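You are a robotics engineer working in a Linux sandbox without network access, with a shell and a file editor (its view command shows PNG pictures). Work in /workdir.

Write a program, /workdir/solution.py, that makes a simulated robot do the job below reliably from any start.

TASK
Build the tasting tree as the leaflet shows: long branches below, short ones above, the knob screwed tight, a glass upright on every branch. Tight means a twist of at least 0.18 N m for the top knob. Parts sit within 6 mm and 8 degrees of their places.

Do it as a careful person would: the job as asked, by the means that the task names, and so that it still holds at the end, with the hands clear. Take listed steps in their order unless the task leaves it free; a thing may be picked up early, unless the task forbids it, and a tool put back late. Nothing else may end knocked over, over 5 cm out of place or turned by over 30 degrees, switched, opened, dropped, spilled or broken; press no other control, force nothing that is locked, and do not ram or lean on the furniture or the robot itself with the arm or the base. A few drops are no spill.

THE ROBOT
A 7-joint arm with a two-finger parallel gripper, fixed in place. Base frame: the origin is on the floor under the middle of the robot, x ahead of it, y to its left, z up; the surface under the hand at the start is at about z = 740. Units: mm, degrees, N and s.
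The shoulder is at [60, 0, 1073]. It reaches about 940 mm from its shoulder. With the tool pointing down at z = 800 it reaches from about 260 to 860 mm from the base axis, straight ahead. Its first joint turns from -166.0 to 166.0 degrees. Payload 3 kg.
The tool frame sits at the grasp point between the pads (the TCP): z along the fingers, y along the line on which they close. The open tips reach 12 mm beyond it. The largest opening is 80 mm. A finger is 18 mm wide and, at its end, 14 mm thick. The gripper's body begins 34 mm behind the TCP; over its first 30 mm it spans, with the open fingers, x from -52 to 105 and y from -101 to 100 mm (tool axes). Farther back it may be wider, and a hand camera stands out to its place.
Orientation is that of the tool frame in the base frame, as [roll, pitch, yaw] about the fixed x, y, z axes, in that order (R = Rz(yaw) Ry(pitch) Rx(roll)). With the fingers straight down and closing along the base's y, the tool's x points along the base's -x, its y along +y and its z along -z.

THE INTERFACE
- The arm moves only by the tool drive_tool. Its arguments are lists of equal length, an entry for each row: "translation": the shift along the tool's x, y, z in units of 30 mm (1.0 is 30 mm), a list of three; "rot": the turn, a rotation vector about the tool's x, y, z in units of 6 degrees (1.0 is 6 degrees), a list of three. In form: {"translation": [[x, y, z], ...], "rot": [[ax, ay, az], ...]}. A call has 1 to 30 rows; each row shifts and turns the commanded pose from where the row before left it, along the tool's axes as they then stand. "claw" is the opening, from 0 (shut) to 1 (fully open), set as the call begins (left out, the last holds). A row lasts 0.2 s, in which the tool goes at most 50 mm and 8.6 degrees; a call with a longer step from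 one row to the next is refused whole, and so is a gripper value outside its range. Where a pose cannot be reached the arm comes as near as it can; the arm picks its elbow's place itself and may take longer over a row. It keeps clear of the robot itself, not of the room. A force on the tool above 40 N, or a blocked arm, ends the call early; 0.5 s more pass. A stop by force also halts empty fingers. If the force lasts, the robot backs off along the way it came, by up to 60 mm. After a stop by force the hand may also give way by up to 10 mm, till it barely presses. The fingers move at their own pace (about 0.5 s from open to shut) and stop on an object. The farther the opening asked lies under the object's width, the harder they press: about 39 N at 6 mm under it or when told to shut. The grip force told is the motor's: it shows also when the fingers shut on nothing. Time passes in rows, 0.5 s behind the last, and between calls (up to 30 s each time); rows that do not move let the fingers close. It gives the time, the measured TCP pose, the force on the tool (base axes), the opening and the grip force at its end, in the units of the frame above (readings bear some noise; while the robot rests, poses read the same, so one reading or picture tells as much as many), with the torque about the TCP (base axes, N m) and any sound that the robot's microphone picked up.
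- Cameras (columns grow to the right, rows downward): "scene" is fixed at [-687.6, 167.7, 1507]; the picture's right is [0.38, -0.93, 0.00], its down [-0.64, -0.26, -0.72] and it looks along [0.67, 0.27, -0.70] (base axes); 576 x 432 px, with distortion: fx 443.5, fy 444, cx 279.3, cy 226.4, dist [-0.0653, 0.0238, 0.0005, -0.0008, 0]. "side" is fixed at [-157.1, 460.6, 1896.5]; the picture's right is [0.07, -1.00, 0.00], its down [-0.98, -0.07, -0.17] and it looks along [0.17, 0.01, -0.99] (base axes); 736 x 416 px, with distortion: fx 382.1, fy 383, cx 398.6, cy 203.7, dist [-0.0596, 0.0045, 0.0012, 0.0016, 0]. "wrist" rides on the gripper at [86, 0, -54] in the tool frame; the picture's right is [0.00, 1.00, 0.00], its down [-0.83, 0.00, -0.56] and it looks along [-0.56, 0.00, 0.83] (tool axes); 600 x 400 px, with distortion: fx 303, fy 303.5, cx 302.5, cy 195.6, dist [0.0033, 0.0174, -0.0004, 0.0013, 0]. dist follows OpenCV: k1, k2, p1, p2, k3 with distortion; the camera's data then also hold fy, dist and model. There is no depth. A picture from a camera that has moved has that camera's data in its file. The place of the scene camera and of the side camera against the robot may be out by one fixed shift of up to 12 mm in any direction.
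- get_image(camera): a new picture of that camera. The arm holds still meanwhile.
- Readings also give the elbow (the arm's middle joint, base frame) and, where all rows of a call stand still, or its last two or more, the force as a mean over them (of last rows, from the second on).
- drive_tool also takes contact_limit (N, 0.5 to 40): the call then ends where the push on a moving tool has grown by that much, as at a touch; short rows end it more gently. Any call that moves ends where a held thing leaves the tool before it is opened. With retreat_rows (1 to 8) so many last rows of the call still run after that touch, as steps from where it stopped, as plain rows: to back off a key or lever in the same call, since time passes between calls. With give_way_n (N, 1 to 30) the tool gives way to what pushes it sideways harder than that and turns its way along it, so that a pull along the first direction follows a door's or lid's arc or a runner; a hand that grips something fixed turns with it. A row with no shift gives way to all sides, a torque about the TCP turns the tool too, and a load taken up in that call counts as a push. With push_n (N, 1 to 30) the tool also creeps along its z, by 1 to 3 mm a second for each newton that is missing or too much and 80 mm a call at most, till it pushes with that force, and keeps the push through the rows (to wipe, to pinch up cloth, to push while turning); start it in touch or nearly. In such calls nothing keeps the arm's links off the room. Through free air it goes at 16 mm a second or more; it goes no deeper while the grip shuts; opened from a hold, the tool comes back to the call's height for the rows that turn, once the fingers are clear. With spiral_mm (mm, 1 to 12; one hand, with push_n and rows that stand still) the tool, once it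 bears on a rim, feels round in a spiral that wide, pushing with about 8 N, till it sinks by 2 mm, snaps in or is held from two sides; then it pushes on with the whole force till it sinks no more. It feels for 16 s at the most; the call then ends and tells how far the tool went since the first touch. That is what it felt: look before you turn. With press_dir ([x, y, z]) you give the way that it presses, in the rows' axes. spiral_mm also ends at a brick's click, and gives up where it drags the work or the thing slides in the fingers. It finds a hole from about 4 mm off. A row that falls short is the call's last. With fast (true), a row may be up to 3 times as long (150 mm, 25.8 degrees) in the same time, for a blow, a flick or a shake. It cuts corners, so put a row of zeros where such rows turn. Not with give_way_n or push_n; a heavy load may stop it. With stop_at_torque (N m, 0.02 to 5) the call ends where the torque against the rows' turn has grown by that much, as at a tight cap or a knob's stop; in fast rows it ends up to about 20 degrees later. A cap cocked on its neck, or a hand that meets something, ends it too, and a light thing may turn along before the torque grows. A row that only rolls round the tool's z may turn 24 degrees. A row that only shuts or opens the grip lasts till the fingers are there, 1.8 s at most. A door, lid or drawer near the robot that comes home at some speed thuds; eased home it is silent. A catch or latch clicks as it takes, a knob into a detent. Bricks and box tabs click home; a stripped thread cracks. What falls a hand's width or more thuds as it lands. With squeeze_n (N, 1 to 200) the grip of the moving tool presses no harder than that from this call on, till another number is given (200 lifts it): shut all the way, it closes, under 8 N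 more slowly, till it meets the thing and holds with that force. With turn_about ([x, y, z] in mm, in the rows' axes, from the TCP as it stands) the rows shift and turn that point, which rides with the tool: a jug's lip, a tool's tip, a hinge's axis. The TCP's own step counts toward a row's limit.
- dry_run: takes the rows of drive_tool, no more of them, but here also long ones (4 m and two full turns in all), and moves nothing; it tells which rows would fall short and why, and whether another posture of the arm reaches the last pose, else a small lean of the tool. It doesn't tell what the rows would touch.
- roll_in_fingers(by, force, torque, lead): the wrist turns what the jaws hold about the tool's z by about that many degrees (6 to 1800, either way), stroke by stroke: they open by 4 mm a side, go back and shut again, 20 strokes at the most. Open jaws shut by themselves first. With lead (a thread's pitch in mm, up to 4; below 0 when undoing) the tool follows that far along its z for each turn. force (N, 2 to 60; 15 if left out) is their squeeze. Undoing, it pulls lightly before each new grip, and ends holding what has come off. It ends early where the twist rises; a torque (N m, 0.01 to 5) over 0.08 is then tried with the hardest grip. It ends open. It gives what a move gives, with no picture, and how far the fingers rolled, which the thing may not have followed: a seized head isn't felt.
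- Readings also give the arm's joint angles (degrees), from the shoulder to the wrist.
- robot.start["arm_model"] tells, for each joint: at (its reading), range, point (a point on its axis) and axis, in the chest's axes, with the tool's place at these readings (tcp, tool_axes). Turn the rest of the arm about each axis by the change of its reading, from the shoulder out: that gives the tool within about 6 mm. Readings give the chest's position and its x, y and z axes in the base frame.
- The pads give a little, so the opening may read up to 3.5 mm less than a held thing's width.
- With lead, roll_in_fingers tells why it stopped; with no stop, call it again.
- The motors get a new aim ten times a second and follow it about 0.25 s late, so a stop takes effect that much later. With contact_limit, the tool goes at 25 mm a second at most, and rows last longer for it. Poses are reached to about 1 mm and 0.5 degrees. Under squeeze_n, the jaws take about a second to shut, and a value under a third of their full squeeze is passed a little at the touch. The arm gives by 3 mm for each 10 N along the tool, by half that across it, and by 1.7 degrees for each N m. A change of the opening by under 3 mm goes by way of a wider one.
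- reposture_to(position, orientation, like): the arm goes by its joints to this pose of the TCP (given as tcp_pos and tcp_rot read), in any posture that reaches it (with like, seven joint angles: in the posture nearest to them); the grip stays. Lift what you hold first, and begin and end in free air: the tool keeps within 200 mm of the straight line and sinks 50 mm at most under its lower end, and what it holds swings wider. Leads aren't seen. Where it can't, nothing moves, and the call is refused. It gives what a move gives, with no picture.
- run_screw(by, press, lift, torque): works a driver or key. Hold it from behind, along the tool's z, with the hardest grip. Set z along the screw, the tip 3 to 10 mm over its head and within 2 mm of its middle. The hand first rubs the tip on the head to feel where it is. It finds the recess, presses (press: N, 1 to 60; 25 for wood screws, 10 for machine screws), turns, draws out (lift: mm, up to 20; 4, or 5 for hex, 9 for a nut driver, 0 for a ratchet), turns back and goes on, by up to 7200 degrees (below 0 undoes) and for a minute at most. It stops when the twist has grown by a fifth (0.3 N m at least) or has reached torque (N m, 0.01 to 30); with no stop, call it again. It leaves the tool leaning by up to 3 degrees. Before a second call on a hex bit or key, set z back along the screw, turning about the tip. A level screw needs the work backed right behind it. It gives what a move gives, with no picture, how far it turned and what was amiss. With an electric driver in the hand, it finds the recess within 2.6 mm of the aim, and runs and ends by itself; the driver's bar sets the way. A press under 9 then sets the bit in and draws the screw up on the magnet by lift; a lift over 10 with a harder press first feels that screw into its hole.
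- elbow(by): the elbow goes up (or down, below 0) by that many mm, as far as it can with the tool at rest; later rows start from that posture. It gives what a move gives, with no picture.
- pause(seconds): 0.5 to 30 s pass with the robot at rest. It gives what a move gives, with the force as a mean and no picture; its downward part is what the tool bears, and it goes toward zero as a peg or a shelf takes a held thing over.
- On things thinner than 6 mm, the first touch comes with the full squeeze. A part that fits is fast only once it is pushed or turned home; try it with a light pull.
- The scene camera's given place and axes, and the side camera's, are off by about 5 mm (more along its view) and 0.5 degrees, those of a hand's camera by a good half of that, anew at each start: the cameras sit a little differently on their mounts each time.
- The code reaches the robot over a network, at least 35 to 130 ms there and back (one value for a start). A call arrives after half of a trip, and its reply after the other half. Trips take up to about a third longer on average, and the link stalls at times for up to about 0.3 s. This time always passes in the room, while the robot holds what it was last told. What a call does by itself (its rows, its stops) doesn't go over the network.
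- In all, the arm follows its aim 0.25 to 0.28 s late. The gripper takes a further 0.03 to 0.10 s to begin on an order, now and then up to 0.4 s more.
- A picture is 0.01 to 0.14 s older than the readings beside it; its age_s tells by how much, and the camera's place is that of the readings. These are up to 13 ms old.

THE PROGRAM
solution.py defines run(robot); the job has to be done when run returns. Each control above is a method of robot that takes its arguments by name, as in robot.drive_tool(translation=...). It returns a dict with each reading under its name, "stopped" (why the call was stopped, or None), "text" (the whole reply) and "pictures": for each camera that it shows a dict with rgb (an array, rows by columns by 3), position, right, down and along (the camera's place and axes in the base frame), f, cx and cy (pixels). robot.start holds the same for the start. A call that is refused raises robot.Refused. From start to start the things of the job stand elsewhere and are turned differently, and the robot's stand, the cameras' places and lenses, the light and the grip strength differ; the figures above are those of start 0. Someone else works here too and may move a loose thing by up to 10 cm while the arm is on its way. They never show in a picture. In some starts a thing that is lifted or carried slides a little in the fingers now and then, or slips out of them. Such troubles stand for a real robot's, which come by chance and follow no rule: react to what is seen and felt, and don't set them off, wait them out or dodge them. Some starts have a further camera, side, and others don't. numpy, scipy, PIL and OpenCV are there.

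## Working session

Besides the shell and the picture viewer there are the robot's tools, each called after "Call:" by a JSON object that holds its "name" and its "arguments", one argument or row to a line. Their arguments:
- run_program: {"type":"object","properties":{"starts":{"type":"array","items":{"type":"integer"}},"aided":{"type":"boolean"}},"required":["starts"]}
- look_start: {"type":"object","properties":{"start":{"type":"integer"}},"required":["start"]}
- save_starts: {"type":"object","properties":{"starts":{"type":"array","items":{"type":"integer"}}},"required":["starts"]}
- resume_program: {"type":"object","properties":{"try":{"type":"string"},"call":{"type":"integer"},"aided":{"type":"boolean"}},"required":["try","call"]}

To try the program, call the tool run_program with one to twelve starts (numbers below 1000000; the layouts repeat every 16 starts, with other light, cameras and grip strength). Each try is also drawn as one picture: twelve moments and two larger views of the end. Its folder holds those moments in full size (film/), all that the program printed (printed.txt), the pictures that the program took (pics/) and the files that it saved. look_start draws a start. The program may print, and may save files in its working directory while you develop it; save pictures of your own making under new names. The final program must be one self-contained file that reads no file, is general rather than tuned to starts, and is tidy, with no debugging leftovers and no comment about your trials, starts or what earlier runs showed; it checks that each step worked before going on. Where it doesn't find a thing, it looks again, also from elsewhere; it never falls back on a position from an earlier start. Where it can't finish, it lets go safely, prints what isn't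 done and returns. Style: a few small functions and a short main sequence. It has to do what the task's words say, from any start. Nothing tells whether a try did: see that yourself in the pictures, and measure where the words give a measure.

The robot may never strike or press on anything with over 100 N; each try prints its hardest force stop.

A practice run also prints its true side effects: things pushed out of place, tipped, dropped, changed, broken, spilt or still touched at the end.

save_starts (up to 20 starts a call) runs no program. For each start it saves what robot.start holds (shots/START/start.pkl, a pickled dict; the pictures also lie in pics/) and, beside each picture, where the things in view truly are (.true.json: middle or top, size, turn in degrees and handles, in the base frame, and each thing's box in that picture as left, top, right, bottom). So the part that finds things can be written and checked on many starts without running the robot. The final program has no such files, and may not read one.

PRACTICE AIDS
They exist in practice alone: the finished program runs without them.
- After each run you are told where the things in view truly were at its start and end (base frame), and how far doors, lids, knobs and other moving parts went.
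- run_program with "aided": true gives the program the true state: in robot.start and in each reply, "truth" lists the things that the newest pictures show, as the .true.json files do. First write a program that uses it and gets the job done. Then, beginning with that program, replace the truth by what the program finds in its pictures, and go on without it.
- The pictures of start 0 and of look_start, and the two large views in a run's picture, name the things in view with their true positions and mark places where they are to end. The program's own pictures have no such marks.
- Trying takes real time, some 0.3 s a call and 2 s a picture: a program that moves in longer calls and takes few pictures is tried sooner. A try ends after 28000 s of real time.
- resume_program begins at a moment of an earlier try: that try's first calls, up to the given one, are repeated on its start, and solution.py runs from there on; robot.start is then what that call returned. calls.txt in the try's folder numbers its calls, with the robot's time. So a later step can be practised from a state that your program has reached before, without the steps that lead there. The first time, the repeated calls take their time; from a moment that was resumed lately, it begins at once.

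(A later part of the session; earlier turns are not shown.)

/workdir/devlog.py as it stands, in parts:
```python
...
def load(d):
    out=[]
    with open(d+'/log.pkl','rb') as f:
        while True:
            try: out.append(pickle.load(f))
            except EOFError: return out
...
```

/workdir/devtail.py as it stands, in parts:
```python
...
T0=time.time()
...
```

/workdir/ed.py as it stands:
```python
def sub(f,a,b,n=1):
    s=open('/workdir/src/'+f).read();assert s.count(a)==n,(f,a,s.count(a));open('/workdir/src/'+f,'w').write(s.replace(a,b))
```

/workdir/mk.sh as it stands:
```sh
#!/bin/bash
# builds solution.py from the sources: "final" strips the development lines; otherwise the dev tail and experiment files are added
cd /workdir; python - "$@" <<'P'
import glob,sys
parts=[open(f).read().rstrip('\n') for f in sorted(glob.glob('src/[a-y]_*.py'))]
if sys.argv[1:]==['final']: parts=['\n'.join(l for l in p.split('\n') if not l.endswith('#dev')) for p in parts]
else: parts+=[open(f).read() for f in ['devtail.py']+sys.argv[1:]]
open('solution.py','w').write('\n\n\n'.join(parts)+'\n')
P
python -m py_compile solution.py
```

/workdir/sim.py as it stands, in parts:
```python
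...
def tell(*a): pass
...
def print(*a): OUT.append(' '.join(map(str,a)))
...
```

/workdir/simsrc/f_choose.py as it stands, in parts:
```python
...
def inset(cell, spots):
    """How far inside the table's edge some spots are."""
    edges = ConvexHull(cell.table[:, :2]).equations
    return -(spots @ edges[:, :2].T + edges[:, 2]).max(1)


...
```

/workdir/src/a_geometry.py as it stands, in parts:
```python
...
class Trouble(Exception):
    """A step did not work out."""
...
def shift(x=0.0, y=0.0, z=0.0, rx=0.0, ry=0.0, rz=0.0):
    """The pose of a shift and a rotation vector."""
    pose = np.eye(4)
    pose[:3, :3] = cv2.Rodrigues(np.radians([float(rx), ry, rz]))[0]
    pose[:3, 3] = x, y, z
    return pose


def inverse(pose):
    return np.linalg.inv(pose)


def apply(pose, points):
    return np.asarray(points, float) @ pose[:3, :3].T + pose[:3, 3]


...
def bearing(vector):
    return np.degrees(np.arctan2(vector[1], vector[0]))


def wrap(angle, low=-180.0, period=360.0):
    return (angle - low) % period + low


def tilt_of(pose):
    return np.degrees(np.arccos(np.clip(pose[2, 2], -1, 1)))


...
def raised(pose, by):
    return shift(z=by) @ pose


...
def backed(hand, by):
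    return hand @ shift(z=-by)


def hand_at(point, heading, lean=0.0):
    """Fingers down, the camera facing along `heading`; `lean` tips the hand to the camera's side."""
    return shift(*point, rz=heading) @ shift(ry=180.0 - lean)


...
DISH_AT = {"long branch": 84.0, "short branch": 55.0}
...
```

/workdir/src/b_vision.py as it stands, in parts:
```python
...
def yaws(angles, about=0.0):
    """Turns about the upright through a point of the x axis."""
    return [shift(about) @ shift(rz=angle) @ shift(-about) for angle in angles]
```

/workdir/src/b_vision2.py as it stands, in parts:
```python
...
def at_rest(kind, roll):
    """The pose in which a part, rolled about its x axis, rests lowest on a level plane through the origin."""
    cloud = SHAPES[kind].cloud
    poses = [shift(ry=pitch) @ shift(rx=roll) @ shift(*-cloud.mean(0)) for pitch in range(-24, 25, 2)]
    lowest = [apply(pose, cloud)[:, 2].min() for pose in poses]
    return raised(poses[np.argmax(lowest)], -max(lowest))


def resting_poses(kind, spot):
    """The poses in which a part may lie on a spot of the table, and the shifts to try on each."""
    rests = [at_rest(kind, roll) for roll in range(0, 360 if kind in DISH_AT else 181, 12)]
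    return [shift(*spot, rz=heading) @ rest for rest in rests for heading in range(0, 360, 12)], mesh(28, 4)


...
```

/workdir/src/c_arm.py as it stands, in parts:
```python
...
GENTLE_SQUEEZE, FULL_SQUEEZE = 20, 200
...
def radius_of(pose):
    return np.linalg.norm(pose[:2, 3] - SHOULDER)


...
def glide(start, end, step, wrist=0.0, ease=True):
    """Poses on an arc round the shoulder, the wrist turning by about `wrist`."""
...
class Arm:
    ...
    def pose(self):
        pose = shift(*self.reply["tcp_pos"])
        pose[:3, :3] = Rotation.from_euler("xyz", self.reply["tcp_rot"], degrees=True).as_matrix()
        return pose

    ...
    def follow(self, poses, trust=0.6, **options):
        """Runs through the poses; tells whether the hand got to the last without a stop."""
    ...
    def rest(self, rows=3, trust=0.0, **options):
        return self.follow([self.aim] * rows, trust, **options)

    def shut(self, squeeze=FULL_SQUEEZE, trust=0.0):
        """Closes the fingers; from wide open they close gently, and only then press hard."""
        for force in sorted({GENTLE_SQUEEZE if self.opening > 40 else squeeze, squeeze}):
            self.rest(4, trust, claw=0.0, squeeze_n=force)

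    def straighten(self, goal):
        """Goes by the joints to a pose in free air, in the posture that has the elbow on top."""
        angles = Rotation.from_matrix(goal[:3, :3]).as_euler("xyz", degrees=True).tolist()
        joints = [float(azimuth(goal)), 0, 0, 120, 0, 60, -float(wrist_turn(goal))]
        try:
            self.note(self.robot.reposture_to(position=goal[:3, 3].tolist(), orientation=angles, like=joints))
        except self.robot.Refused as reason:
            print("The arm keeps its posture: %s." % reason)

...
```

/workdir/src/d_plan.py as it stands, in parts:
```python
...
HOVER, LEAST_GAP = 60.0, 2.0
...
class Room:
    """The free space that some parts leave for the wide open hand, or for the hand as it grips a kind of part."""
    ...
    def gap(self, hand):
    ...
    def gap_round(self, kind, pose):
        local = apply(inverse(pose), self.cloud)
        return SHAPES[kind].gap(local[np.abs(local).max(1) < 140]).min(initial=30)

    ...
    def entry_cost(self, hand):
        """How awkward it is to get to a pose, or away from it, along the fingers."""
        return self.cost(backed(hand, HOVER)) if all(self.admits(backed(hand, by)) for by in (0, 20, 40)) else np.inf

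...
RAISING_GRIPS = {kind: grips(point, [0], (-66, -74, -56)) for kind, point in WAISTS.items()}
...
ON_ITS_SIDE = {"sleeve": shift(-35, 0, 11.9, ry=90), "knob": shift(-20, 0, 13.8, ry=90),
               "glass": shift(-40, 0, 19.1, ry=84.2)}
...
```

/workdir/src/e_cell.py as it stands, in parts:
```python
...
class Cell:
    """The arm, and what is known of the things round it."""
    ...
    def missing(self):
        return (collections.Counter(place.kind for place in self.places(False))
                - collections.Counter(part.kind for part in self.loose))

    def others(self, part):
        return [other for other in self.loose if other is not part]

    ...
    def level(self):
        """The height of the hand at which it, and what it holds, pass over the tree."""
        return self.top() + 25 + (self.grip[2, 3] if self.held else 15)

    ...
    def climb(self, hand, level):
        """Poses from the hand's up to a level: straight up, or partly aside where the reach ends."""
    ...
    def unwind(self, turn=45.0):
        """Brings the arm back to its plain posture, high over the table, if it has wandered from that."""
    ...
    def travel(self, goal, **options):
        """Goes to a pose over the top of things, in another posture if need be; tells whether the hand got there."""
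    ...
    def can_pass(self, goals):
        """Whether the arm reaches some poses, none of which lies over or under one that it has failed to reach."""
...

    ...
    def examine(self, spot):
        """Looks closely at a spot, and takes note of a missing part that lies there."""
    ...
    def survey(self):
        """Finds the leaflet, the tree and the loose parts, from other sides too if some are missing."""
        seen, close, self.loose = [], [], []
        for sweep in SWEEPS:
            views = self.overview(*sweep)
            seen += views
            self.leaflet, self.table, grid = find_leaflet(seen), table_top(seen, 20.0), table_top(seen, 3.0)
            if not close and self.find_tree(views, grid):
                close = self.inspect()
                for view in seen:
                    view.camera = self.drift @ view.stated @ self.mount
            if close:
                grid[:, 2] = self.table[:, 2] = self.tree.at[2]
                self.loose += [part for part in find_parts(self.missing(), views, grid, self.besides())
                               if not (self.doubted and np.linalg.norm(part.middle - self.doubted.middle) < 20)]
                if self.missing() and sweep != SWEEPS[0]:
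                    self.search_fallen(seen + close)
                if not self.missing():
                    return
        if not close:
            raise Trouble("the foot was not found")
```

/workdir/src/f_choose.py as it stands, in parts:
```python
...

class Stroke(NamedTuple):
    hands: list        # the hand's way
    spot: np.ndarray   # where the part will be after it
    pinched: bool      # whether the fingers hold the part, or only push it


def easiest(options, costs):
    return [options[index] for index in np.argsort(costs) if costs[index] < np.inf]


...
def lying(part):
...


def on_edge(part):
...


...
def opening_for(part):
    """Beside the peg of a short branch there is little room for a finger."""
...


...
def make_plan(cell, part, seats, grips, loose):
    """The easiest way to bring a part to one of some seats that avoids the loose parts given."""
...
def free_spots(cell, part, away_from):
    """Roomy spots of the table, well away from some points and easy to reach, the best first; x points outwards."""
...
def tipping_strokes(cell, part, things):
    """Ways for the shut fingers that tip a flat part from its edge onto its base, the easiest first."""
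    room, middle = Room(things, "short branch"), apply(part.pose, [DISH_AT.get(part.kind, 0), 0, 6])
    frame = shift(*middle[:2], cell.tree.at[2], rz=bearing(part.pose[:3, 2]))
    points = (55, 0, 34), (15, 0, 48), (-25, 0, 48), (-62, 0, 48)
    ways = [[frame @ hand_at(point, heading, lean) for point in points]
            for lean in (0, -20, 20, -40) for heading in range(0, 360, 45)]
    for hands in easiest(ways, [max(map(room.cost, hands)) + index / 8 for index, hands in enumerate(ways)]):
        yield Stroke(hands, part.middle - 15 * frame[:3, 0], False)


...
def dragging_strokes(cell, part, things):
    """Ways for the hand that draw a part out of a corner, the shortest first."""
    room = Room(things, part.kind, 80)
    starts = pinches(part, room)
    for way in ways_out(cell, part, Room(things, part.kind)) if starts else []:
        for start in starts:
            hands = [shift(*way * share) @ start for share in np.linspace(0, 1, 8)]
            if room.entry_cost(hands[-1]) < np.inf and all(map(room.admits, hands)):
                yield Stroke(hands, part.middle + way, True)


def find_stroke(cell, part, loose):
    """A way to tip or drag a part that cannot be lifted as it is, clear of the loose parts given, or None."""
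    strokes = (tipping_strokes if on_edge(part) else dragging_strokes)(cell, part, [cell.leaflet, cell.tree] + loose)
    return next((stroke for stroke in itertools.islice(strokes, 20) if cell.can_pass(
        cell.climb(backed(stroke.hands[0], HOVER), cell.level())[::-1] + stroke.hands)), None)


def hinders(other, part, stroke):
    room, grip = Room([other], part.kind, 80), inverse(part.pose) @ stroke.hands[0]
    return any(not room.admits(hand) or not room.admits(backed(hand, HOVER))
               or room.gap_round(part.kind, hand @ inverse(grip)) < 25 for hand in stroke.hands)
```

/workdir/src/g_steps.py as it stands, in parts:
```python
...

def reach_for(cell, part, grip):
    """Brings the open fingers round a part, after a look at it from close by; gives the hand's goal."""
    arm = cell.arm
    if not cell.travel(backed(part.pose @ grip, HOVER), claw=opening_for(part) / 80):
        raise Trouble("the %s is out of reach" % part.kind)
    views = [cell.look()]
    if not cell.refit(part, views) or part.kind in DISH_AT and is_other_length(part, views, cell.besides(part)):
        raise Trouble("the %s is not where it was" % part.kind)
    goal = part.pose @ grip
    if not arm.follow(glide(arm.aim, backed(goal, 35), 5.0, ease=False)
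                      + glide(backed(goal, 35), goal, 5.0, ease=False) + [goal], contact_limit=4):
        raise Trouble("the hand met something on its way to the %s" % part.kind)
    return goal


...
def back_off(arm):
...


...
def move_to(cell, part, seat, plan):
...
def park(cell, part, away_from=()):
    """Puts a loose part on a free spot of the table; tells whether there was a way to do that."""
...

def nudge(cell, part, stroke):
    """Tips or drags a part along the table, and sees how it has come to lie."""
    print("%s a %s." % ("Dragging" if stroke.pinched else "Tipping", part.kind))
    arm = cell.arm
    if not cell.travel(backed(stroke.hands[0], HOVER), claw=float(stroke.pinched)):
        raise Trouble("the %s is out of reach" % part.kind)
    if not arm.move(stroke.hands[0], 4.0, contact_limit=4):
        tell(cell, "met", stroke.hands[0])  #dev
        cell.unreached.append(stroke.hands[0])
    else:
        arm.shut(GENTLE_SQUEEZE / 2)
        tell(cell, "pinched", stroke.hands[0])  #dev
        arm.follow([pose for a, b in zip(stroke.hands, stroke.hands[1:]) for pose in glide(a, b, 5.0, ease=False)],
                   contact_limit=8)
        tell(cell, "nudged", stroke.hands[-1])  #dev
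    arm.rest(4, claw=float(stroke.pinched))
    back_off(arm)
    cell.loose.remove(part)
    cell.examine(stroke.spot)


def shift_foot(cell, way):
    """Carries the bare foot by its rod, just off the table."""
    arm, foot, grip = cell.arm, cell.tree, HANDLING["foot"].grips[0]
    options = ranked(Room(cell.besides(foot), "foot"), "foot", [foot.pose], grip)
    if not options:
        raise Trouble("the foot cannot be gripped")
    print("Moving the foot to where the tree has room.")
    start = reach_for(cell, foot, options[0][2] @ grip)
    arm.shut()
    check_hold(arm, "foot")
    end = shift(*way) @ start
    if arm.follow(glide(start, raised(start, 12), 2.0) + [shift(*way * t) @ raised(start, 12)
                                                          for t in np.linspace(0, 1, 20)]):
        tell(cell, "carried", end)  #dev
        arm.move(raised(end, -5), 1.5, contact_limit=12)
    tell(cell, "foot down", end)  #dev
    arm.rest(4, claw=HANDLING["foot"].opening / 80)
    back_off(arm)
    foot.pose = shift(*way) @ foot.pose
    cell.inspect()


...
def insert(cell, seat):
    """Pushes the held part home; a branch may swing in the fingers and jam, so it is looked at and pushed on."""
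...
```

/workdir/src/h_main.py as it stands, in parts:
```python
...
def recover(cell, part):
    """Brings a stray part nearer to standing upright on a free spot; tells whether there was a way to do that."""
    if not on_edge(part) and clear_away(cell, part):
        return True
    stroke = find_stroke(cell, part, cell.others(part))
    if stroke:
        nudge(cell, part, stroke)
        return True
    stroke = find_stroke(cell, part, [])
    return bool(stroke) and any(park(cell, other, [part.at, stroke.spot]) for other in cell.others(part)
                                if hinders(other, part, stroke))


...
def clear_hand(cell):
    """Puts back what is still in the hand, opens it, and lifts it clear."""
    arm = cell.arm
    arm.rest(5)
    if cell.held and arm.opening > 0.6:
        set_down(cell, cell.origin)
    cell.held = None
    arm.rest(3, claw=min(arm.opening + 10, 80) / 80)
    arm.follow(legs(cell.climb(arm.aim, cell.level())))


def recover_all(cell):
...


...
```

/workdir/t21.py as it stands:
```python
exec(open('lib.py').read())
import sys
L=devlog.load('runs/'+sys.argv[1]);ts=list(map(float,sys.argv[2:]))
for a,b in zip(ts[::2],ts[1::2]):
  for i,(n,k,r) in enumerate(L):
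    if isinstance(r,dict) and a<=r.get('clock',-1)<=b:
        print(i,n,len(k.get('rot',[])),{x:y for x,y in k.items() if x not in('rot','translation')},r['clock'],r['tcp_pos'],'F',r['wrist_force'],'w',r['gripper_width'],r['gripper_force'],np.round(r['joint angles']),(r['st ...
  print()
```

```bash
cd /workdir; for d in runs/049_*; do echo "== $d"; grep -E "^DRAG|^Setback|^met|^no |^nudged|^pinched" $d/printed.txt | sed -E 's/^(pinched|nudged) t [0-9.]* F (\[[^]]*\]) w ([0-9.]*) g [0-9.]* \[[^]]*\]/\1 \2 \3/' | tr '\n' ' ' | sed 's/  */ /g; s/pinched/\n/g; s/nudged//g' ; echo; grep STATE $d/printed.txt | tail -1; done
```

```text
== runs/049_start0

 [0.04 0.09 0.22] 0.3  [-0.4 -0.5 -0.9] 0.3 
 [ 0.2 -0.06 -0.31] 52.2  [ 0. 0.2 -0.1] 51.9 DRAG glass [-5. 0. 64.] y.axis 0.18 tilt 32 own 12.2 -> (1, 0, 0) 
 [ 0.06 0.26 -0.03] 45.3  [-0.7 -0.3 -0.1] 45.4 DRAG glass [ 1. 2. 43.] y.axis 0.21 tilt 12 own 4.1 -> (4, 0, 0) 
 [0.06 0.06 0.24] 51.9  [-0.6 0.2 0.4] 51.9 DRAG glass [-2. -1. 65.] y.axis -0.2 tilt 16 own 12.0 -> (2, 0, 0) 
 [ 0.07 -0.38 -0.28] 49.8  [-0.9 0.7 2. ] 49.8 DRAG glass [ 1. 5. 64.] y.axis 0.18 tilt 32 own 12.1 -> (3, 0, 0) 
 [-0.23 -0.13 0.36] 58.9  [-0.5 0.1 1. ] 58.9 row 17: the force on the tool changed b DRAG hub [-0. -1. 15.] y.axis 0.0 tilt 10 own 10.4 -> (22, 178, -45) 
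 [-0.07 -0.09 0.11] 0.1  [ 0.3 0.5 -0.9] 0.1 
 [-0.22 0.29 -0.06] 0.2  [ 0. -0.3 -0.3] 0.2 
 [ 0.04 0.27 -0.04] 0.0  [-1.3 -0.8 0.5] 0.0 
 [-0.18 -0.06 -0.15] 0.0  [0.2 0. 0.1] 0.0 
 [0.05 0.08 0.2 ] 0.1  [ 0.3 0.8 -1. ] 0.1 
 [-0.01 0.05 -0.11] 0.1  [1.1 0.2 0.5] 0.1 
STATE [('hub', 179, array([555.38, 422.74, 749.99]))] {} real 841
== runs/049_start1
Setback the glass is not between the fingers 
 [-0.15 0.05 -0.25] 58.9  [ 0.9 -0.2 1.1] 58.9 row 8: the force on the tool changed by DRAG hub [-2. 0. 21.] y.axis 0.0 tilt 10 own 10.4 -> MISSING 
 [0.33 1.11 2.64] 7.4  [0. 0.1 1. ] 7.4 DRAG short branch [ 9. -1. 27.] y.axis 0.0 tilt 20 own 7.6 -> (25, 0, 0) 
 [ 0.08 0.03 -0.11] 7.3  [ 0. -0.2 -0.5] 7.3 DRAG long branch [ 6. -1. 33.] y.axis 0.2 tilt 16 own 20.0 -> (25, 0, 0) 
 [-0.01 0. 0.05] 50.5  [ 0.3 0.3 -0.5] 50.5 DRAG glass [ 2. 0. 65.] y.axis -0.21 tilt 12 own 11.9 -> (3, 0, 0) 
STATE [] {} real 671
== runs/049_start2

 [ 0.09 -0.15 -0.15] 0.1  [-0.7 0.6 -0.2] 0.1 
 [-0.01 -0.16 -0.17] 51.2  [-0.6 0.2 -0.7] 51.1 DRAG glass [ 1. 2. 65.] y.axis 0.2 tilt 16 own 12.0 -> (3, 0, 0) 
 [-0.12 0.02 -0.23] 0.2  [-0.5 0.2 1. ] 0.2 DRAG glass [-2. -0. 58.] y.axis 0.0 tilt 40 own 10.9 -> MISSING 
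 [-0.01 0.03 0.03] 50.7  [-0.2 0.6 -0.6] 50.7 DRAG glass [-1. -0. 59.] y.axis 0.0 tilt 20 own 13.9 -> (1, 0, 0) 
 [ 0.3 -0.22 -0.14] 46.1  [-0.4 0.4 -0.6] 46.1 DRAG glass [-1. -1. 43.] y.axis 0.0 tilt 10 own 4.8 -> (1, 0, 0) 
 [-0.16 -0.16 0.11] 57.9  [ 0.4 -0.7 0.1] 57.9 DRAG hub [-4. 1. 20.] y.axis 0.0 tilt 30 own 10.4 -> (4, 180, -86) 
 [ 0.1 0.18 -0.02] 0.0  [ 0.9 -0.2 -0.1] 0.0 
 [ 0.03 0.03 -0.03] 0.0  [ 0.4 -0.2 0.2] 0.0 
 [ 0.06 -0.01 -0.15] 0.6  [-0.7 0.7 0.4] 0.6 
 [ 0.24 0.05 -0.05] 0.0  [-0.2 0.4 0.2] 0.0 
 [ 0.11 -0.26 -0.23] 0.0  [-0.6 0.3 0.2] 0.0 
 [ 0.02 0.12 -0.01] 0.1  [-0.8 0.3 0.5] 0.1 
STATE [('hub', 179, array([ 64.26, 691.73, 751.15]))] {} real 905
== runs/049_start4

 [ 0.03 -0.22 -0.15] 0.2  [-0.3 -0.6 0. ] 0.2 
 [ 0.11 0.15 -0.15] 46.9  [ 0.4 -0.2 -1.1] 46.9 DRAG glass [ 0. 0. 43.] y.axis 0.0 tilt 0 own 8.8 -> (2, 0, 0) 
 [-0.07 0.07 -0.42] 51.9  [ 0.5 -0.5 0.1] 51.9 DRAG glass [ 2. -0. 59.] y.axis 0.18 tilt 32 own 12.1 -> (2, 0, 0) 
 [0.04 0.1 0.24] 52.6  [ 0.3 -0.6 -0.5] 52.6 DRAG glass [-0. -1. 59.] y.axis 0.21 tilt 12 own 12.0 -> (1, 0, 0) 
 [-0.08 0.04 0.23] 51.8  [0.4 1. 2.9] 51.8 DRAG glass [-2. 1. 65.] y.axis -0.2 tilt 16 own 12.0 -> (3, 0, 0) 
 [-0.38 -0.21 0.04] 58.6  [-0.4 -0.2 0.7] 58.6 DRAG hub [-1. -1. 21.] y.axis 0.0 tilt 10 own 10.4 -> (3, 179, -117) 
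 [0.52 0.08 0.3 ] 0.1  [-0.4 -0.2 -0.9] 0.1 
 [ 0.04 -0.05 0.11] 0.0  [-0.5 -1.2 -0.1] 0.0 
 [ 0.1 0.15 -0.03] 0.0  [ 0.8 -0.1 0.4] 0.0 
 [ 0.04 0.09 -0.01] 0.0  [-0.2 0.2 0.1] 0.0 
STATE [('hub', 179, array([589.85, 491.1 , 750.81]))] {} real 840
== runs/049_start6

 [ 0.16 0.17 -0.06] 0.1  [ 0.5 -0.7 0.4] 0.1 
 [ 0.1 -0.07 0.13] 49.3  [ 0.5 0.1 -0.3] 49.3 DRAG glass [ 0. 0. 65.] y.axis 0.0 tilt 0 own 13.9 -> (1, 0, 0) 
 [-0.11 -0.51 1.41] 51.5  [-0.7 -1. 2.9] 50.8 DRAG glass [-1. 1. 59.] y.axis -0.2 tilt 16 own 12.1 -> (2, 0, 0) 
 [-0.02 0.19 0.07] 48.9  [ 0.2 0.2 -0.3] 48.9 DRAG glass [-3. -1. 64.] y.axis 0.0 tilt 20 own 13.9 -> (1, 0, 0) 
 [-0.06 -0.06 0.29] 46.1  [ 0.3 -0.6 -0.4] 46.1 DRAG glass [-0. -0. 37.] y.axis 0.0 tilt 0 own 2.8 -> (2, 0, 0) 
 [-0.19 -0.03 0.24] 58.7  [-0.5 -0.8 -0.2] 58.7 DRAG hub [-1. 0. 15.] y.axis 0.0 tilt 10 own 10.4 -> (4, 180, 87) 
 [-0.25 -0.15 0.11] 0.1  [ 0.6 0.2 -0.3] 0.1 
 [ 0.07 -0.23 -0.06] 0.1  [-0.4 -0.7 -0.3] 0.1 
 [ 0.31 -0.02 0.09] 0.0  [ 0.9 -0.1 0.6] 0.0 
 [0. 0.07 0.05] 0.0  [0.3 0.2 0.1] 0.0 
 [-0.15 0.28 0.25] 0.0  [0.6 0.7 0.5] 0.0 
STATE [('hub', 179, array([554.5 , 453.32, 750.28]))] {} real 812
== runs/049_start8
Setback the glass is not where it was 
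 [ 0.32 -0.05 0.15] 58.6  [ 1.1 -0.9 1.5] 58.5 row 14: the force on the tool changed b DRAG hub [-0. -0. 15.] y.axis 0.0 tilt 10 own 10.4 -> (32, 180, 23) 
 [ 0.1 -0.1 0.22] 0.3  [-0.2 -0.7 -0.7] 0.3 
 [-0.05 0.12 -0.2 ] 0.0  [ 0.1 -1. -0.5] 0.0 
 [-0.19 -0.09 -0.12] 0.0  [-1. -0.5 -1.3] 0.0 
 [-0.06 0.08 0.1 ] 0.1  [-0.7 0.4 0.4] 0.1 
 [0.02 0.06 0.16] 0.0  [ 0.1 -1.2 -0.1] 0.0 
 [-0.1 0.22 -0.12] 0.0  [-0.6 -0.5 -0.6] 0.0 
 [ 0.07 0.17 -0.11] 33.7  [ 0.9 -0.4 -0.4] 33.7 DRAG short branch [ 8. -1. 27.] y.axis 0.0 tilt 10 own 2.6 -> (4, 0, 0) 
 [-0.12 -0.17 -0.24] 0.2  [0.7 0.2 0.9] 0.2 
 [-0.04 -0.06 -0.09] 0.0  [-0.2 -0.7 -0.5] 0.0 
 [ 0.11 0.04 -0.05] 0.0  [ 0.6 -0.8 0.2] 0.0 
 [ 0.03 -0.06 0.14] 0.0  [-0.1 0. -0.3] 0.0 
 [-0.02 0.11 -0.06] 0.0  [ 0.1 -0.4 -0.4] 0.0 
 [-0.14 -0.08 0.09] 0.1  [ 0.5 0.4 -0.1] 0.1 
STATE [('hub', 180, array([-170.76,  660.38,  750.87]))] {} real 949
```

```bash
cd /workdir; grep -v "^$" runs/049_start1/printed.txt | cut -c1-170 | sed -n 8,60p; grep -n "def merits_of" -A22 src/b_vision2.py; cat x_side.py | head -30
```

```text
  refit glass #5 [-0.69 -1.73  0.    0.    0.    0.  ] 0.79/127
shut t 42.8 F [0.01 0.15 0.02] w 51.0 g 18.2 [-1.46  0.57 -0.39  0.    0.1  -0.2 ]  
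Setback the glass is not between the fingers
set down t 53.1 F [ 0.1 -0.6  1.3] w 0.0 g 6.6 [-1.66 -0.23 20.91 -0.    0.1   0.3 ] row 16: the force on the tool changed b 
  refit foot #6 [ 1.35  0.31  0.    0.    0.   -0.29] 0.73/1560
  refit long branch #7 [-3.68  1.48  0.02  0.04  0.78  5.31] -0.01/863
  refit long branch #8 [-4.12  1.6  -0.08  0.02  0.24  3.86] -0.04/780
  refit long branch #9 [-0.46  0.18  0.72 -0.04 -0.92 -3.93] -0.02/865
  refit long branch #10 [ 3.6   1.57 -0.13  0.02  0.67  2.82] -0.01/746
CASE ('hub', 1, 0)
Moving a hub to a free spot.
  refit hub #11 [ 0.75 -0.53  0.    0.    0.    0.21] 0.84/196
shut t 107.7 F [-0.1  -0.24  0.28] w 58.7 g 31.3 [-0.25  0.43 -0.79 -0.3  -0.1  -0.03]  
set down t 123.3 F [-0.5 -0.2 -0.9] w 58.7 g 30.7 [ 0.37  0.17 -0.    0.1  -0.    0.33] row 10: the force on the tool changed b 
  refit hub #12 [ 0.57 -0.65  0.    0.    0.   -0.56] 0.79/197
Dragging a hub.
pinched t 145.9 F [-0.15  0.05 -0.25] w 58.9 g 18.6 [-1.1  -0.8   1.15  0.02 -0.1  -0.1 ]  
nudged t 148.1 F [ 0.9 -0.2  1.1] w 58.9 g 18.5 [ 43.72 -26.25   1.15   0.02  -0.1   -0.1 ] row 8: the force on the tool changed by 
  fallen hub #13 [ -6.54   0.24  16.43  89.74 -11.23  85.37] 0.13/643
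DRAG hub [-2.  0. 21.] y.axis 0.0 tilt 10 own 10.4 -> MISSING
  refit foot #14 [ 2.    0.65  0.    0.    0.   -0.56] 0.73/1565
  refit long branch #15 [-3.88  1.52 -0.9   0.04  0.84  5.35] -0.01/863
  refit long branch #16 [-2.33  2.18  0.08  0.01  0.25  4.25] -0.05/770
  refit long branch #17 [-0.47  0.57  0.47 -0.08 -0.52 -4.87] -0.01/863
  refit long branch #18 [ 4.04  1.32  0.16  0.01  0.08 -3.23] -0.01/749
STATE [] {} real 317
STATE [] {} real 317
CASE ('short branch', 1, 0)
Moving a short branch to a free spot.
  refit short branch #19 [-3.12  0.08  0.    0.    0.   -0.03] 0.76/207
  kinds short branch dict_values([np.float64(85.00341845530012), np.float64(96.13336514929044)])
shut t 222.8 F [-0.03  0.01  0.18] w 7.6 g 31.1 [-0.52 -0.28  0.71 -0.02 -0.1  -0.09]  
set down t 238.2 F [0.1 0.  0.4] w 7.6 g 31.2 [ 1.3   0.41  0.2  -0.01  0.3  -0.04] row 8: the force on the tool changed by 
  refit short branch #20 [-0.85  1.29  0.    0.    0.    0.21] 0.77/203
Dragging a short branch.
pinched t 266.2 F [0.33 1.11 2.64] w 7.4 g 23.3 [ 0.8   0.76  0.99 -0.1   0.4   0.  ]  
nudged t 271.0 F [0.  0.1 1. ] w 7.4 g 23.6 [-0.02 -0.43  0.89 -0.1   0.4   0.  ]  
  fallen short branch #21 [   3.18   31.08  -10.64   -0.     -0.   -135.03] 0.76/829
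DRAG short branch [ 9. -1. 27.] y.axis 0.0 tilt 20 own 7.6 -> (25, 0, 0)
STATE [] {} real 426
CASE ('long branch', 1, 0)
Moving a long branch to a free spot.
  refit long branch #22 [-2.04  2.01  0.    0.    0.   -0.33] 0.82/213
  kinds long branch dict_values([np.float64(109.95730040306213), np.float64(90.50977878811464)])
shut t 321.0 F [-0.02  0.02 -0.19] w 7.7 g 31.1 [ 1.13 -0.15  1.11 -0.03 -0.3  -0.1 ]  
set down t 333.6 F [-0.5 -0.2  1.5] w 7.7 g 31.8 [ 0.5  -0.15 -0.   -0.1   0.2  -0.42] row 8: the force on the tool changed by 
  refit long branch #23 [ 0.22  0.84  0.    0.    0.   -0.08] 0.86/208
Dragging a long branch.
pinched t 370.7 F [ 0.08  0.03 -0.11] w 7.3 g 23.3 [-1.52 -0.44 -0.96  0.12 -0.12  0.08]  
nudged t 375.5 F [ 0.  -0.2 -0.5] w 7.3 g 23.8 [ 1.11 -0.44  0.34  0.12 -0.22  0.05]  
  fallen long branch #24 [-31.93  50.52 -12.02   0.     0.   -82.  ] 0.75/998
DRAG long branch [ 6. -1. 33.] y.axis 0.2 tilt 16 own 20.0 -> (25, 0, 0)
STATE [] {} real 548
101:def merits_of(guesses, views, others):
102-    """Scores some guesses, and tells how much of the pictures' edges each explains."""
103-    merits = []
104-    for guess in guesses:
105-        guess.score, count = support(guess, views, others)
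106-        merits.append(max((guess.score - 0.3) * count, 1))
107-    return np.array(merits)
108-
109-
110-def best_seen(guesses, views, others):
111-    return guesses[merits_of(guesses, views, others).argmax()]
112-
113-
114-def is_other_length(part, views, others):
115-    """Whether the pictures show a branch to be of the other kind."""
116-    twins = [Part(kind, part.pose @ shift(DISH_AT[part.kind] - dish)) for kind, dish in DISH_AT.items()]
117-    merits = dict(zip(DISH_AT, merits_of(twins, views, others)))
118-    print("  kinds", part.kind, merits.values())  #dev
119-    return merits[part.kind] < 0.9 * max(merits.values())
120-
121-
122-def overlap(a, b):
123-    """Whether two parts would pierce each other, or be largely the same thing."""
import random
def state(cell): print('STATE',[(p.kind,round(tilt_of(p.pose))) for p in cell.loose if p.fallen],dict(cell.missing()),'real',round(time.time()-T0))
def lay(cell,kind,used):
    arm=cell.arm
    for part in [p for p in cell.loose if p.kind==kind and not p.fallen]:
        d=DISH_AT[kind];spots=free_spots(cell,part,())
        seats=[spot@t@shift(-d,0,36,rx=s) for spot in spots for t in yaws(range(0,360,15)) for s in (90,-90)];random.shuffle(seats)
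        gr=[hand_at((d+23.3,0,18.5),h,28) for h in (90,-90)]
        plan=make_plan(cell,part,seats,gr,cell.others(part))
        if plan: break
    else: print('no part');return
    goal=reach_for(cell,part,plan.grip);arm.shut();tell(cell,'pinch',goal);cell.loose.remove(part)
    cell.held,cell.grip,cell.origin=part,plan.grip.copy(),goal
    arm.move(raised(arm.aim,60),5.0)
    end=seats[plan.index]@plan.grip
    cell.travel(raised(end,70));arm.move(raised(end,8),5.0,contact_limit=4);arm.move(raised(end,-4),1.5,contact_limit=2);tell(cell,'laid',end)
    arm.rest(6,claw=.4);cell.held=None;back_off(arm)
    cell.examine(apply(seats[plan.index],[d-15,0,8])*[1,1,0]+[0,0,755])
def run(robot):
    robot=devlog.Rec(robot);cell=Cell(robot);random.seed(robot.start['pictures']['wrist']['f'])
    try: cell.survey()
    except Trouble: cell.survey()
    for kind in ['short branch','long branch']*2:
        if time.time()-T0>700: break
        print('LAY',kind)
        try:
            lay(cell,kind,[]);state(cell);save(cell);stand_all_up(cell);state(cell)
        except (Trouble,robot.Refused) as t:
            print('Setback',t);clear_hand(cell);cell.unwind()
```

```bash
cd /workdir; python t21.py 049_start1 41 62 | cut -c1-200; python - <<'EOF'
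import sys,glob;sys.path.insert(0,'/workdir')
import devlog,numpy as np,collections
W=collections.defaultdict(list)
for d in sorted(glob.glob('runs/049_*')+glob.glob('runs/04[0-4]_*')):
    try:L=devlog.load(d)
    except Exception: continue
    for n,k,r in L:
        if isinstance(r,dict) and r.get('gripper_width',99)<4: W[round(r['gripper_force']/8)*8].append(r['gripper_width'])
for k in sorted(W): print(k,sorted(collections.Counter(W[k]).items()))
EOF
```

```text
22 drive_tool 4 {'claw': 0.0, 'squeeze_n': 20} 42.8 [492.2, 512.0, 799.4] F [0.2, 0.4, 0.0] w 51.0 18.2 [ 40.  43.  11.  98. -11.  40. -48.]  
23 drive_tool 4 {'contact_limit': 8} 44.7 [492.8, 512.1, 819.5] F [-0.3, 0.4, 0.5] w 34.6 0.1 [ 40.  41.  11.  98. -11.  42. -49.]  
24 drive_tool 5 {} 45.4 [492.5, 512.4, 819.5] F [0.1, -0.3, 0.8] w 10.7 0.0 [ 40.  41.  11.  98. -11.  42. -49.] stopped in row 1: the held thing left the tool; the commanded pose is  
25 drive_tool 17 {} 49.4 [495.0, 512.2, 885.1] F [-0.5, -0.6, 0.3] w 0.0 6.6 [ 38.  35.  14.  98. -10.  48. -49.]  
26 drive_tool 16 {'contact_limit': 4} 53.1 [492.0, 511.2, 820.7] F [0.1, -0.6, 1.3] w 0.0 6.6 [ 39.  41.  12.  99. -12.  42. -48.] stopped in row 16: the force on the tool changed by as much as was as
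27 drive_tool 4 {'claw': 0.875} 54.9 [491.6, 511.9, 820.4] F [1.1, 0.5, 0.0] w 70.1 0.0 [ 39.  41.  12.  98. -12.  42. -47.]  
28 drive_tool 11 {} 57.7 [492.8, 511.2, 880.6] F [0.0, 0.8, -0.4] w 70.1 0.1 [ 38.  35.  14.  99. -11.  48. -48.]  
29 drive_tool 3 {'claw': 1.0} 59.0 [491.9, 510.9, 881.0] F [0.6, -0.9, 0.1] w 80.2 0.1 [ 38.  35.  14.  99. -11.  48. -48.]  
30 drive_tool 6 {} 60.8 [492.9, 511.5, 953.9] F [-1.1, -0.6, 1.3] w 80.2 0.1 [ 36.  29.  16.  97.  -9.  55. -50.]  

0 [(0.0, 45), (0.1, 12), (0.5, 1), (0.6, 7)]
8 [(0.0, 60), (0.1, 32), (0.2, 6)]
16 [(0.0, 29), (0.1, 9), (0.2, 17), (0.3, 12), (0.4, 2)]
24 [(0.0, 24), (0.1, 23), (0.2, 6), (0.3, 7), (3.2, 3), (3.3, 3), (3.4, 6), (3.5, 1), (3.6, 1), (3.7, 11), (3.8, 2)]
32 [(0.0, 79), (0.1, 66), (0.2, 3), (0.3, 2), (1.2, 1), (1.4, 2), (3.1, 1), (3.2, 1), (3.7, 1), (3.8, 2)]
40 [(0.9, 1), (1.0, 2), (1.1, 2), (1.4, 2), (1.5, 1), (1.6, 4), (1.8, 1), (1.9, 1), (2.1, 4), (2.2, 4), (2.3, 5), (2.4, 6), (2.5, 25), (2.6, 9), (2.7, 48), (2.8, 21), (2.9, 13), (3.0, 7), (3.3, 6), (3.5, 2)]
```

```bash
cd /workdir; cat > e1.py <<'EOF'
from ed import sub
sub('c_arm.py','''    def straighten(self''','''    def holds_something(self):
        """Whether the fingers, told to shut, come to rest before they meet."""
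        for _ in range(4):
            before = self.opening
            if self.rest(5) and abs(self.opening - before) < 0.5:
                break
        return self.opening > 0.7

    def straighten(self''')
sub('h_main.py','''    arm.rest(5)
    if cell.held and arm.opening > 0.6:
''','''    if cell.held and arm.holds_something():
''')
sub('g_steps.py','''def reach_for(cell, part, grip):''','''def reach_for(cell, part, grip, opening=None):''')
sub('g_steps.py','''claw=opening_for(part) / 80''','''claw=(opening or opening_for(part)) / 80''')
s=open('src/g_steps.py').read()
a,b=s.index('def nudge(cell'),s.index('def shift_foot')
s=s[:a]+'''def sweep(arm, hands):
    """Moves the hand slowly through some poses, or till it meets resistance."""
    arm.follow([pose for a, b in zip([arm.aim] + hands, hands) for pose in glide(a, b, 5.0, ease=False)],
               contact_limit=8)


def tip(cell, part, stroke):
    """Tips a part from its edge onto its base; gives the spot where it should lie."""
    print("Tipping a %s over." % part.kind)
    if not cell.travel(backed(stroke[0], HOVER), claw=0.0):
        raise Trouble("the %s is out of reach" % part.kind)
    sweep(cell.arm, stroke)
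    tell(cell, "tipped", stroke[-1])  #dev
    back_off(cell.arm)
    return part.middle - 15 * part.pose[:3, 2]


def drag(cell, part, stroke):
    """Draws a part along, just off the table; gives the spot where it should lie."""
    print("Drawing a %s out." % part.kind)
    arm, cell.doubted = cell.arm, part
    try:
        start = reach_for(cell, part, inverse(part.pose) @ stroke[0], 80)
        arm.shut(GENTLE_SQUEEZE / 2)
        tell(cell, "pinched", start)  #dev
        sweep(arm, [shift(*(hand - stroke[0])[:3, 3]) @ start for hand in stroke])
        tell(cell, "nudged", stroke[-1])  #dev
        return part.middle + (arm.pose - start)[:3, 3]
    finally:
        arm.rest(4, claw=1.0)
        back_off(arm)


'''+s[b:]
open('src/g_steps.py','w').write(s)
sub('h_main.py','''        nudge(cell, part, stroke)
''','''        spot = (tip if on_edge(part) else drag)(cell, part, stroke)
        cell.loose.remove(part)
        cell.examine(spot)
''')
sub('h_main.py','[part.at, stroke.spot]','[part.at, stroke[-1][:3, 3]]')
sub('f_choose.py','''class Stroke(NamedTuple):
    hands: list        # the hand's way
    spot: np.ndarray   # where the part will be after it
    pinched: bool      # whether the fingers hold the part, or only push it


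''','')
sub('f_choose.py','''    ways = [[frame @ hand_at(point, heading, lean) for point in points]
            for lean in (0, -20, 20, -40) for heading in range(0, 360, 45)]
    for hands in easiest(ways, [max(map(room.cost, hands)) + index / 8 for index, hands in enumerate(ways)]):
        yield Stroke(hands, part.middle - 15 * frame[:3, 0], False)
''','''    strokes = [[frame @ hand_at(point, heading, lean) for point in points]
               for lean in (0, -20, 20, -40) for heading in range(0, 360, 45)]
    return easiest(strokes, [max(map(room.cost, stroke)) + index / 8 for index, stroke in enumerate(strokes)])
''')
sub('f_choose.py','''            hands = [shift(*way * share) @ start for share in np.linspace(0, 1, 8)]
            if room.entry_cost(hands[-1]) < np.inf and all(map(room.admits, hands)):
                yield Stroke(hands, part.middle + way, True)
''','''            across = [raised(shift(*way * share) @ start, 3) for share in np.linspace(0, 1, 8)]
            if room.entry_cost(shift(*way) @ start) < np.inf and all(map(room.admits, across)):
                yield [start] + across + [shift(*way) @ start]
''')
sub('f_choose.py','''    return next((stroke for stroke in itertools.islice(strokes, 20) if cell.can_pass(
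        cell.climb(backed(stroke.hands[0], HOVER), cell.level())[::-1] + stroke.hands)), None)''','''    return next((stroke for stroke in itertools.islice(strokes, 20)
                 if cell.can_pass(cell.climb(backed(stroke[0], HOVER), cell.level())[::-1] + stroke)), None)''')
s=open('src/f_choose.py').read()
s=s[:s.index('def hinders')]+'''def hinders(other, part, stroke):
    """Whether another part is in the way of the hand, or of the part that it moves."""
    room, carried = Room([other], part.kind, 80), inverse(stroke[0]) @ part.pose
    return any(room.entry_cost(hand) == np.inf or room.gap_round(part.kind, hand @ carried) < 25 for hand in stroke)
'''
open('src/f_choose.py','w').write(s)
sub('b_vision2.py','''    rests = [at_rest(kind, roll) for roll in range(0, 360 if kind in DISH_AT else 181, 12)]''','''    most = 348 if kind in DISH_AT else 96 if kind in ("hub", "sleeve") else 180
    rests = [at_rest(kind, roll) for roll in range(0, most + 1, 12)]''')
EOF
python e1.py; sed -i 's/for sweep in SWEEPS/for sweep in SWEEPS/' src/e_cell.py; grep -n "sweep" src/*.py
```

```text
src/a_geometry.py:270:    """The fingers at an opening, or the space that they sweep from there till they are shut on something."""
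src/e_cell.py:241:        for sweep in SWEEPS:
src/e_cell.py:242:            views = self.overview(*sweep)
src/e_cell.py:253:                if self.missing() and sweep != SWEEPS[0]:
src/g_steps.py:120:def sweep(arm, hands):
src/g_steps.py:131:    sweep(cell.arm, stroke)
src/g_steps.py:145:        sweep(arm, [shift(*(hand - stroke[0])[:3, 3]) @ start for hand in stroke])
```

```bash
cd /workdir; sed -i 's/def sweep(arm/def creep_along(arm/; s/^    sweep(cell.arm/    creep_along(cell.arm/; s/^        sweep(arm/        creep_along(arm/' src/g_steps.py; python - <<'EOF'
from ed import sub
sub('f_choose.py','''    return any(room.entry_cost(hand) == np.inf or room.gap_round(part.kind, hand @ carried) < 25 for hand in stroke)
''','''    return any(min(room.gap(backed(hand, by)) for by in (0, 20, 40, HOVER)) < LEAST_GAP
               or room.gap_round(part.kind, hand @ carried) < 25 for hand in stroke)
''')
EOF
sed -n 115,155p src/g_steps.py; sed -n 1,40p src/h_main.py
cat > x_drag.py <<'EOF'
import random
def state(cell): print('STATE',[(p.kind,round(tilt_of(p.pose)),p.middle) for p in cell.loose if p.fallen],dict(cell.missing()),'real',round(time.time()-T0))
_pinches,_ways=pinches,ways_out
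MODE=[0,False]
def pinches(part,room):
    L=_pinches(part,room)
    if not MODE[1]: return L
    if part.kind in ('glass','sleeve') and lying(part):
        lo,hi=[(.9,2),(.3,.9)][MODE[0]%2];MODE[0]+=1
        L=[h for h in L if lo<=abs(h[:3,1]@part.pose[:3,2])<hi] or L
    random.shuffle(L);return L
def ways_out(cell,part,room):
    if not MODE[1]: yield from _ways(cell,part,room);return
    for _ in range(60):
        w=apply(shift(rz=random.uniform(0,360)),[70,0,0])
        if inset(cell.table,(part.middle+w)[None])[0]>100 and all(room.gap_round(part.kind,shift(*w*t)@part.pose)>(8 if t>.5 else 0) for t in (.3,.6,1)) and 380<radius_of(shift(*part.middle+w))<740: yield w
def lay(cell,kind):
    for part in [p for p in cell.loose if p.kind==kind and not p.fallen]:
        seats=[s@t@ON_ITS_SIDE[kind] for s in free_spots(cell,part,())[:2] for t in yaws(range(0,360,30))]
        plan=make_plan(cell,part,seats,RAISING_GRIPS[kind],cell.others(part))
        if plan: move_to(cell,part,seats[plan.index]@plan.turn,plan);return True
def case(cell,kind,n,topple):
    if not (topple and lay(cell,kind)):
        if not any(park(cell,p) for p in list(cell.loose) if p.kind==kind) or topple and not lay(cell,kind): print('no part');return
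    for _ in range(n):
        if cell.missing(): cell.survey();state(cell)
        p=([p for p in cell.loose if p.fallen and p.kind==kind] or [cell.loose[-1]])[0]
        MODE[1]=True;s=find_stroke(cell,p,cell.others(p));MODE[1]=False
        if not s: print('no stroke');continue
        g=inverse(p.pose)@s[0];own=Room([p]).gap(s[0]);spot=drag(cell,p,s);cell.loose.remove(p);cell.examine(spot);q=cell.loose[-1]
        print('DRAG',p.kind,g[:3,3].round(),'y.axis',g[2,1].round(2),'tilt',round(180-tilt_of(s[0])),'own',round(own,1),'moved',round(np.linalg.norm(spot-p.middle)),'->','MISSING' if cell.missing() else (round(np.linalg.norm(q.middle-spot)),round(tilt_of(q.pose)),round(wrap(bearing(q.pose[:3,2])-bearing(p.pose[:3,2])))))
    if cell.missing(): cell.survey();state(cell)
    recover_all(cell);state(cell)
def run(robot):
    robot=devlog.Rec(robot);cell=Cell(robot);random.seed(robot.start['pictures']['wrist']['f'])
    try: cell.survey()
    except Trouble: cell.survey()
    ks=[('sleeve',2,1),('knob',2,1),('hub',1,0)];random.shuffle(ks)
    for k in [('glass',4,1)]+ks:
        if time.time()-T0>750: break
        print('CASE',k)
        try: case(cell,*k)
        except (Trouble,robot.Refused) as t:
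            print('Setback',t);clear_hand(cell);cell.unwind()
            try: cell.survey()
            except Trouble: pass
    print('\n'*3000)
EOF
./mk.sh x_drag.py
```

```text
            move_to(cell, part, seats[plan.index] @ plan.turn, plan)
            return True
    return False


def creep_along(arm, hands):
    """Moves the hand slowly through some poses, or till it meets resistance."""
    arm.follow([pose for a, b in zip([arm.aim] + hands, hands) for pose in glide(a, b, 5.0, ease=False)],
               contact_limit=8)


def tip(cell, part, stroke):
    """Tips a part from its edge onto its base; gives the spot where it should lie."""
    print("Tipping a %s over." % part.kind)
    if not cell.travel(backed(stroke[0], HOVER), claw=0.0):
        raise Trouble("the %s is out of reach" % part.kind)
    creep_along(cell.arm, stroke)
    tell(cell, "tipped", stroke[-1])  #dev
    back_off(cell.arm)
    return part.middle - 15 * part.pose[:3, 2]


def drag(cell, part, stroke):
    """Draws a part along, just off the table; gives the spot where it should lie."""
    print("Drawing a %s out." % part.kind)
    arm, cell.doubted = cell.arm, part
    try:
        start = reach_for(cell, part, inverse(part.pose) @ stroke[0], 80)
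        arm.shut(GENTLE_SQUEEZE / 2)
        tell(cell, "pinched", start)  #dev
        creep_along(arm, [shift(*(hand - stroke[0])[:3, 3]) @ start for hand in stroke])
        tell(cell, "nudged", stroke[-1])  #dev
        return part.middle + (arm.pose - start)[:3, 3]
    finally:
        arm.rest(4, claw=1.0)
        back_off(arm)


def shift_foot(cell, way):
    """Carries the bare foot by its rod, just off the table."""
    arm, foot, grip = cell.arm, cell.tree, HANDLING["foot"].grips[0]
# ---------------------------------------------------------------- the job

MOST_SETBACKS = 10


def make_way(cell, part, seats, grips):
    """Parks a loose part that is in the way of bringing this one to some seats; tells whether one was moved."""
    plan = make_plan(cell, part, seats, grips, [])
    return bool(plan) and any(park(cell, other, (part.at, seats[plan.index][:3, 3]))
                              for other in blockers(part, plan, seats[plan.index], cell.others(part)))


def clear_away(cell, part):
    """Parks a part, and before it what is in the way of that; tells whether it was moved."""
    while not park(cell, part):
        if not any(make_way(cell, part, seats, grips) for seats, grips in parkings(cell, part)):
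            return False
    return True


def recover(cell, part):
    """Brings a stray part nearer to standing upright on a free spot; tells whether there was a way to do that."""
    if not on_edge(part) and clear_away(cell, part):
        return True
    stroke = find_stroke(cell, part, cell.others(part))
    if stroke:
        spot = (tip if on_edge(part) else drag)(cell, part, stroke)
        cell.loose.remove(part)
        cell.examine(spot)
        return True
    stroke = find_stroke(cell, part, [])
    return bool(stroke) and any(park(cell, other, [part.at, stroke[-1][:3, 3]]) for other in cell.others(part)
                                if hinders(other, part, stroke))


def advance(cell):
    """Puts the next part on the tree, or else clears the way for it."""
    places = cell.due()
    kind = places[0].kind
    seats = [raised(cell.tree.pose @ place.seat, HANDLING[kind].stop) for place in places]
```

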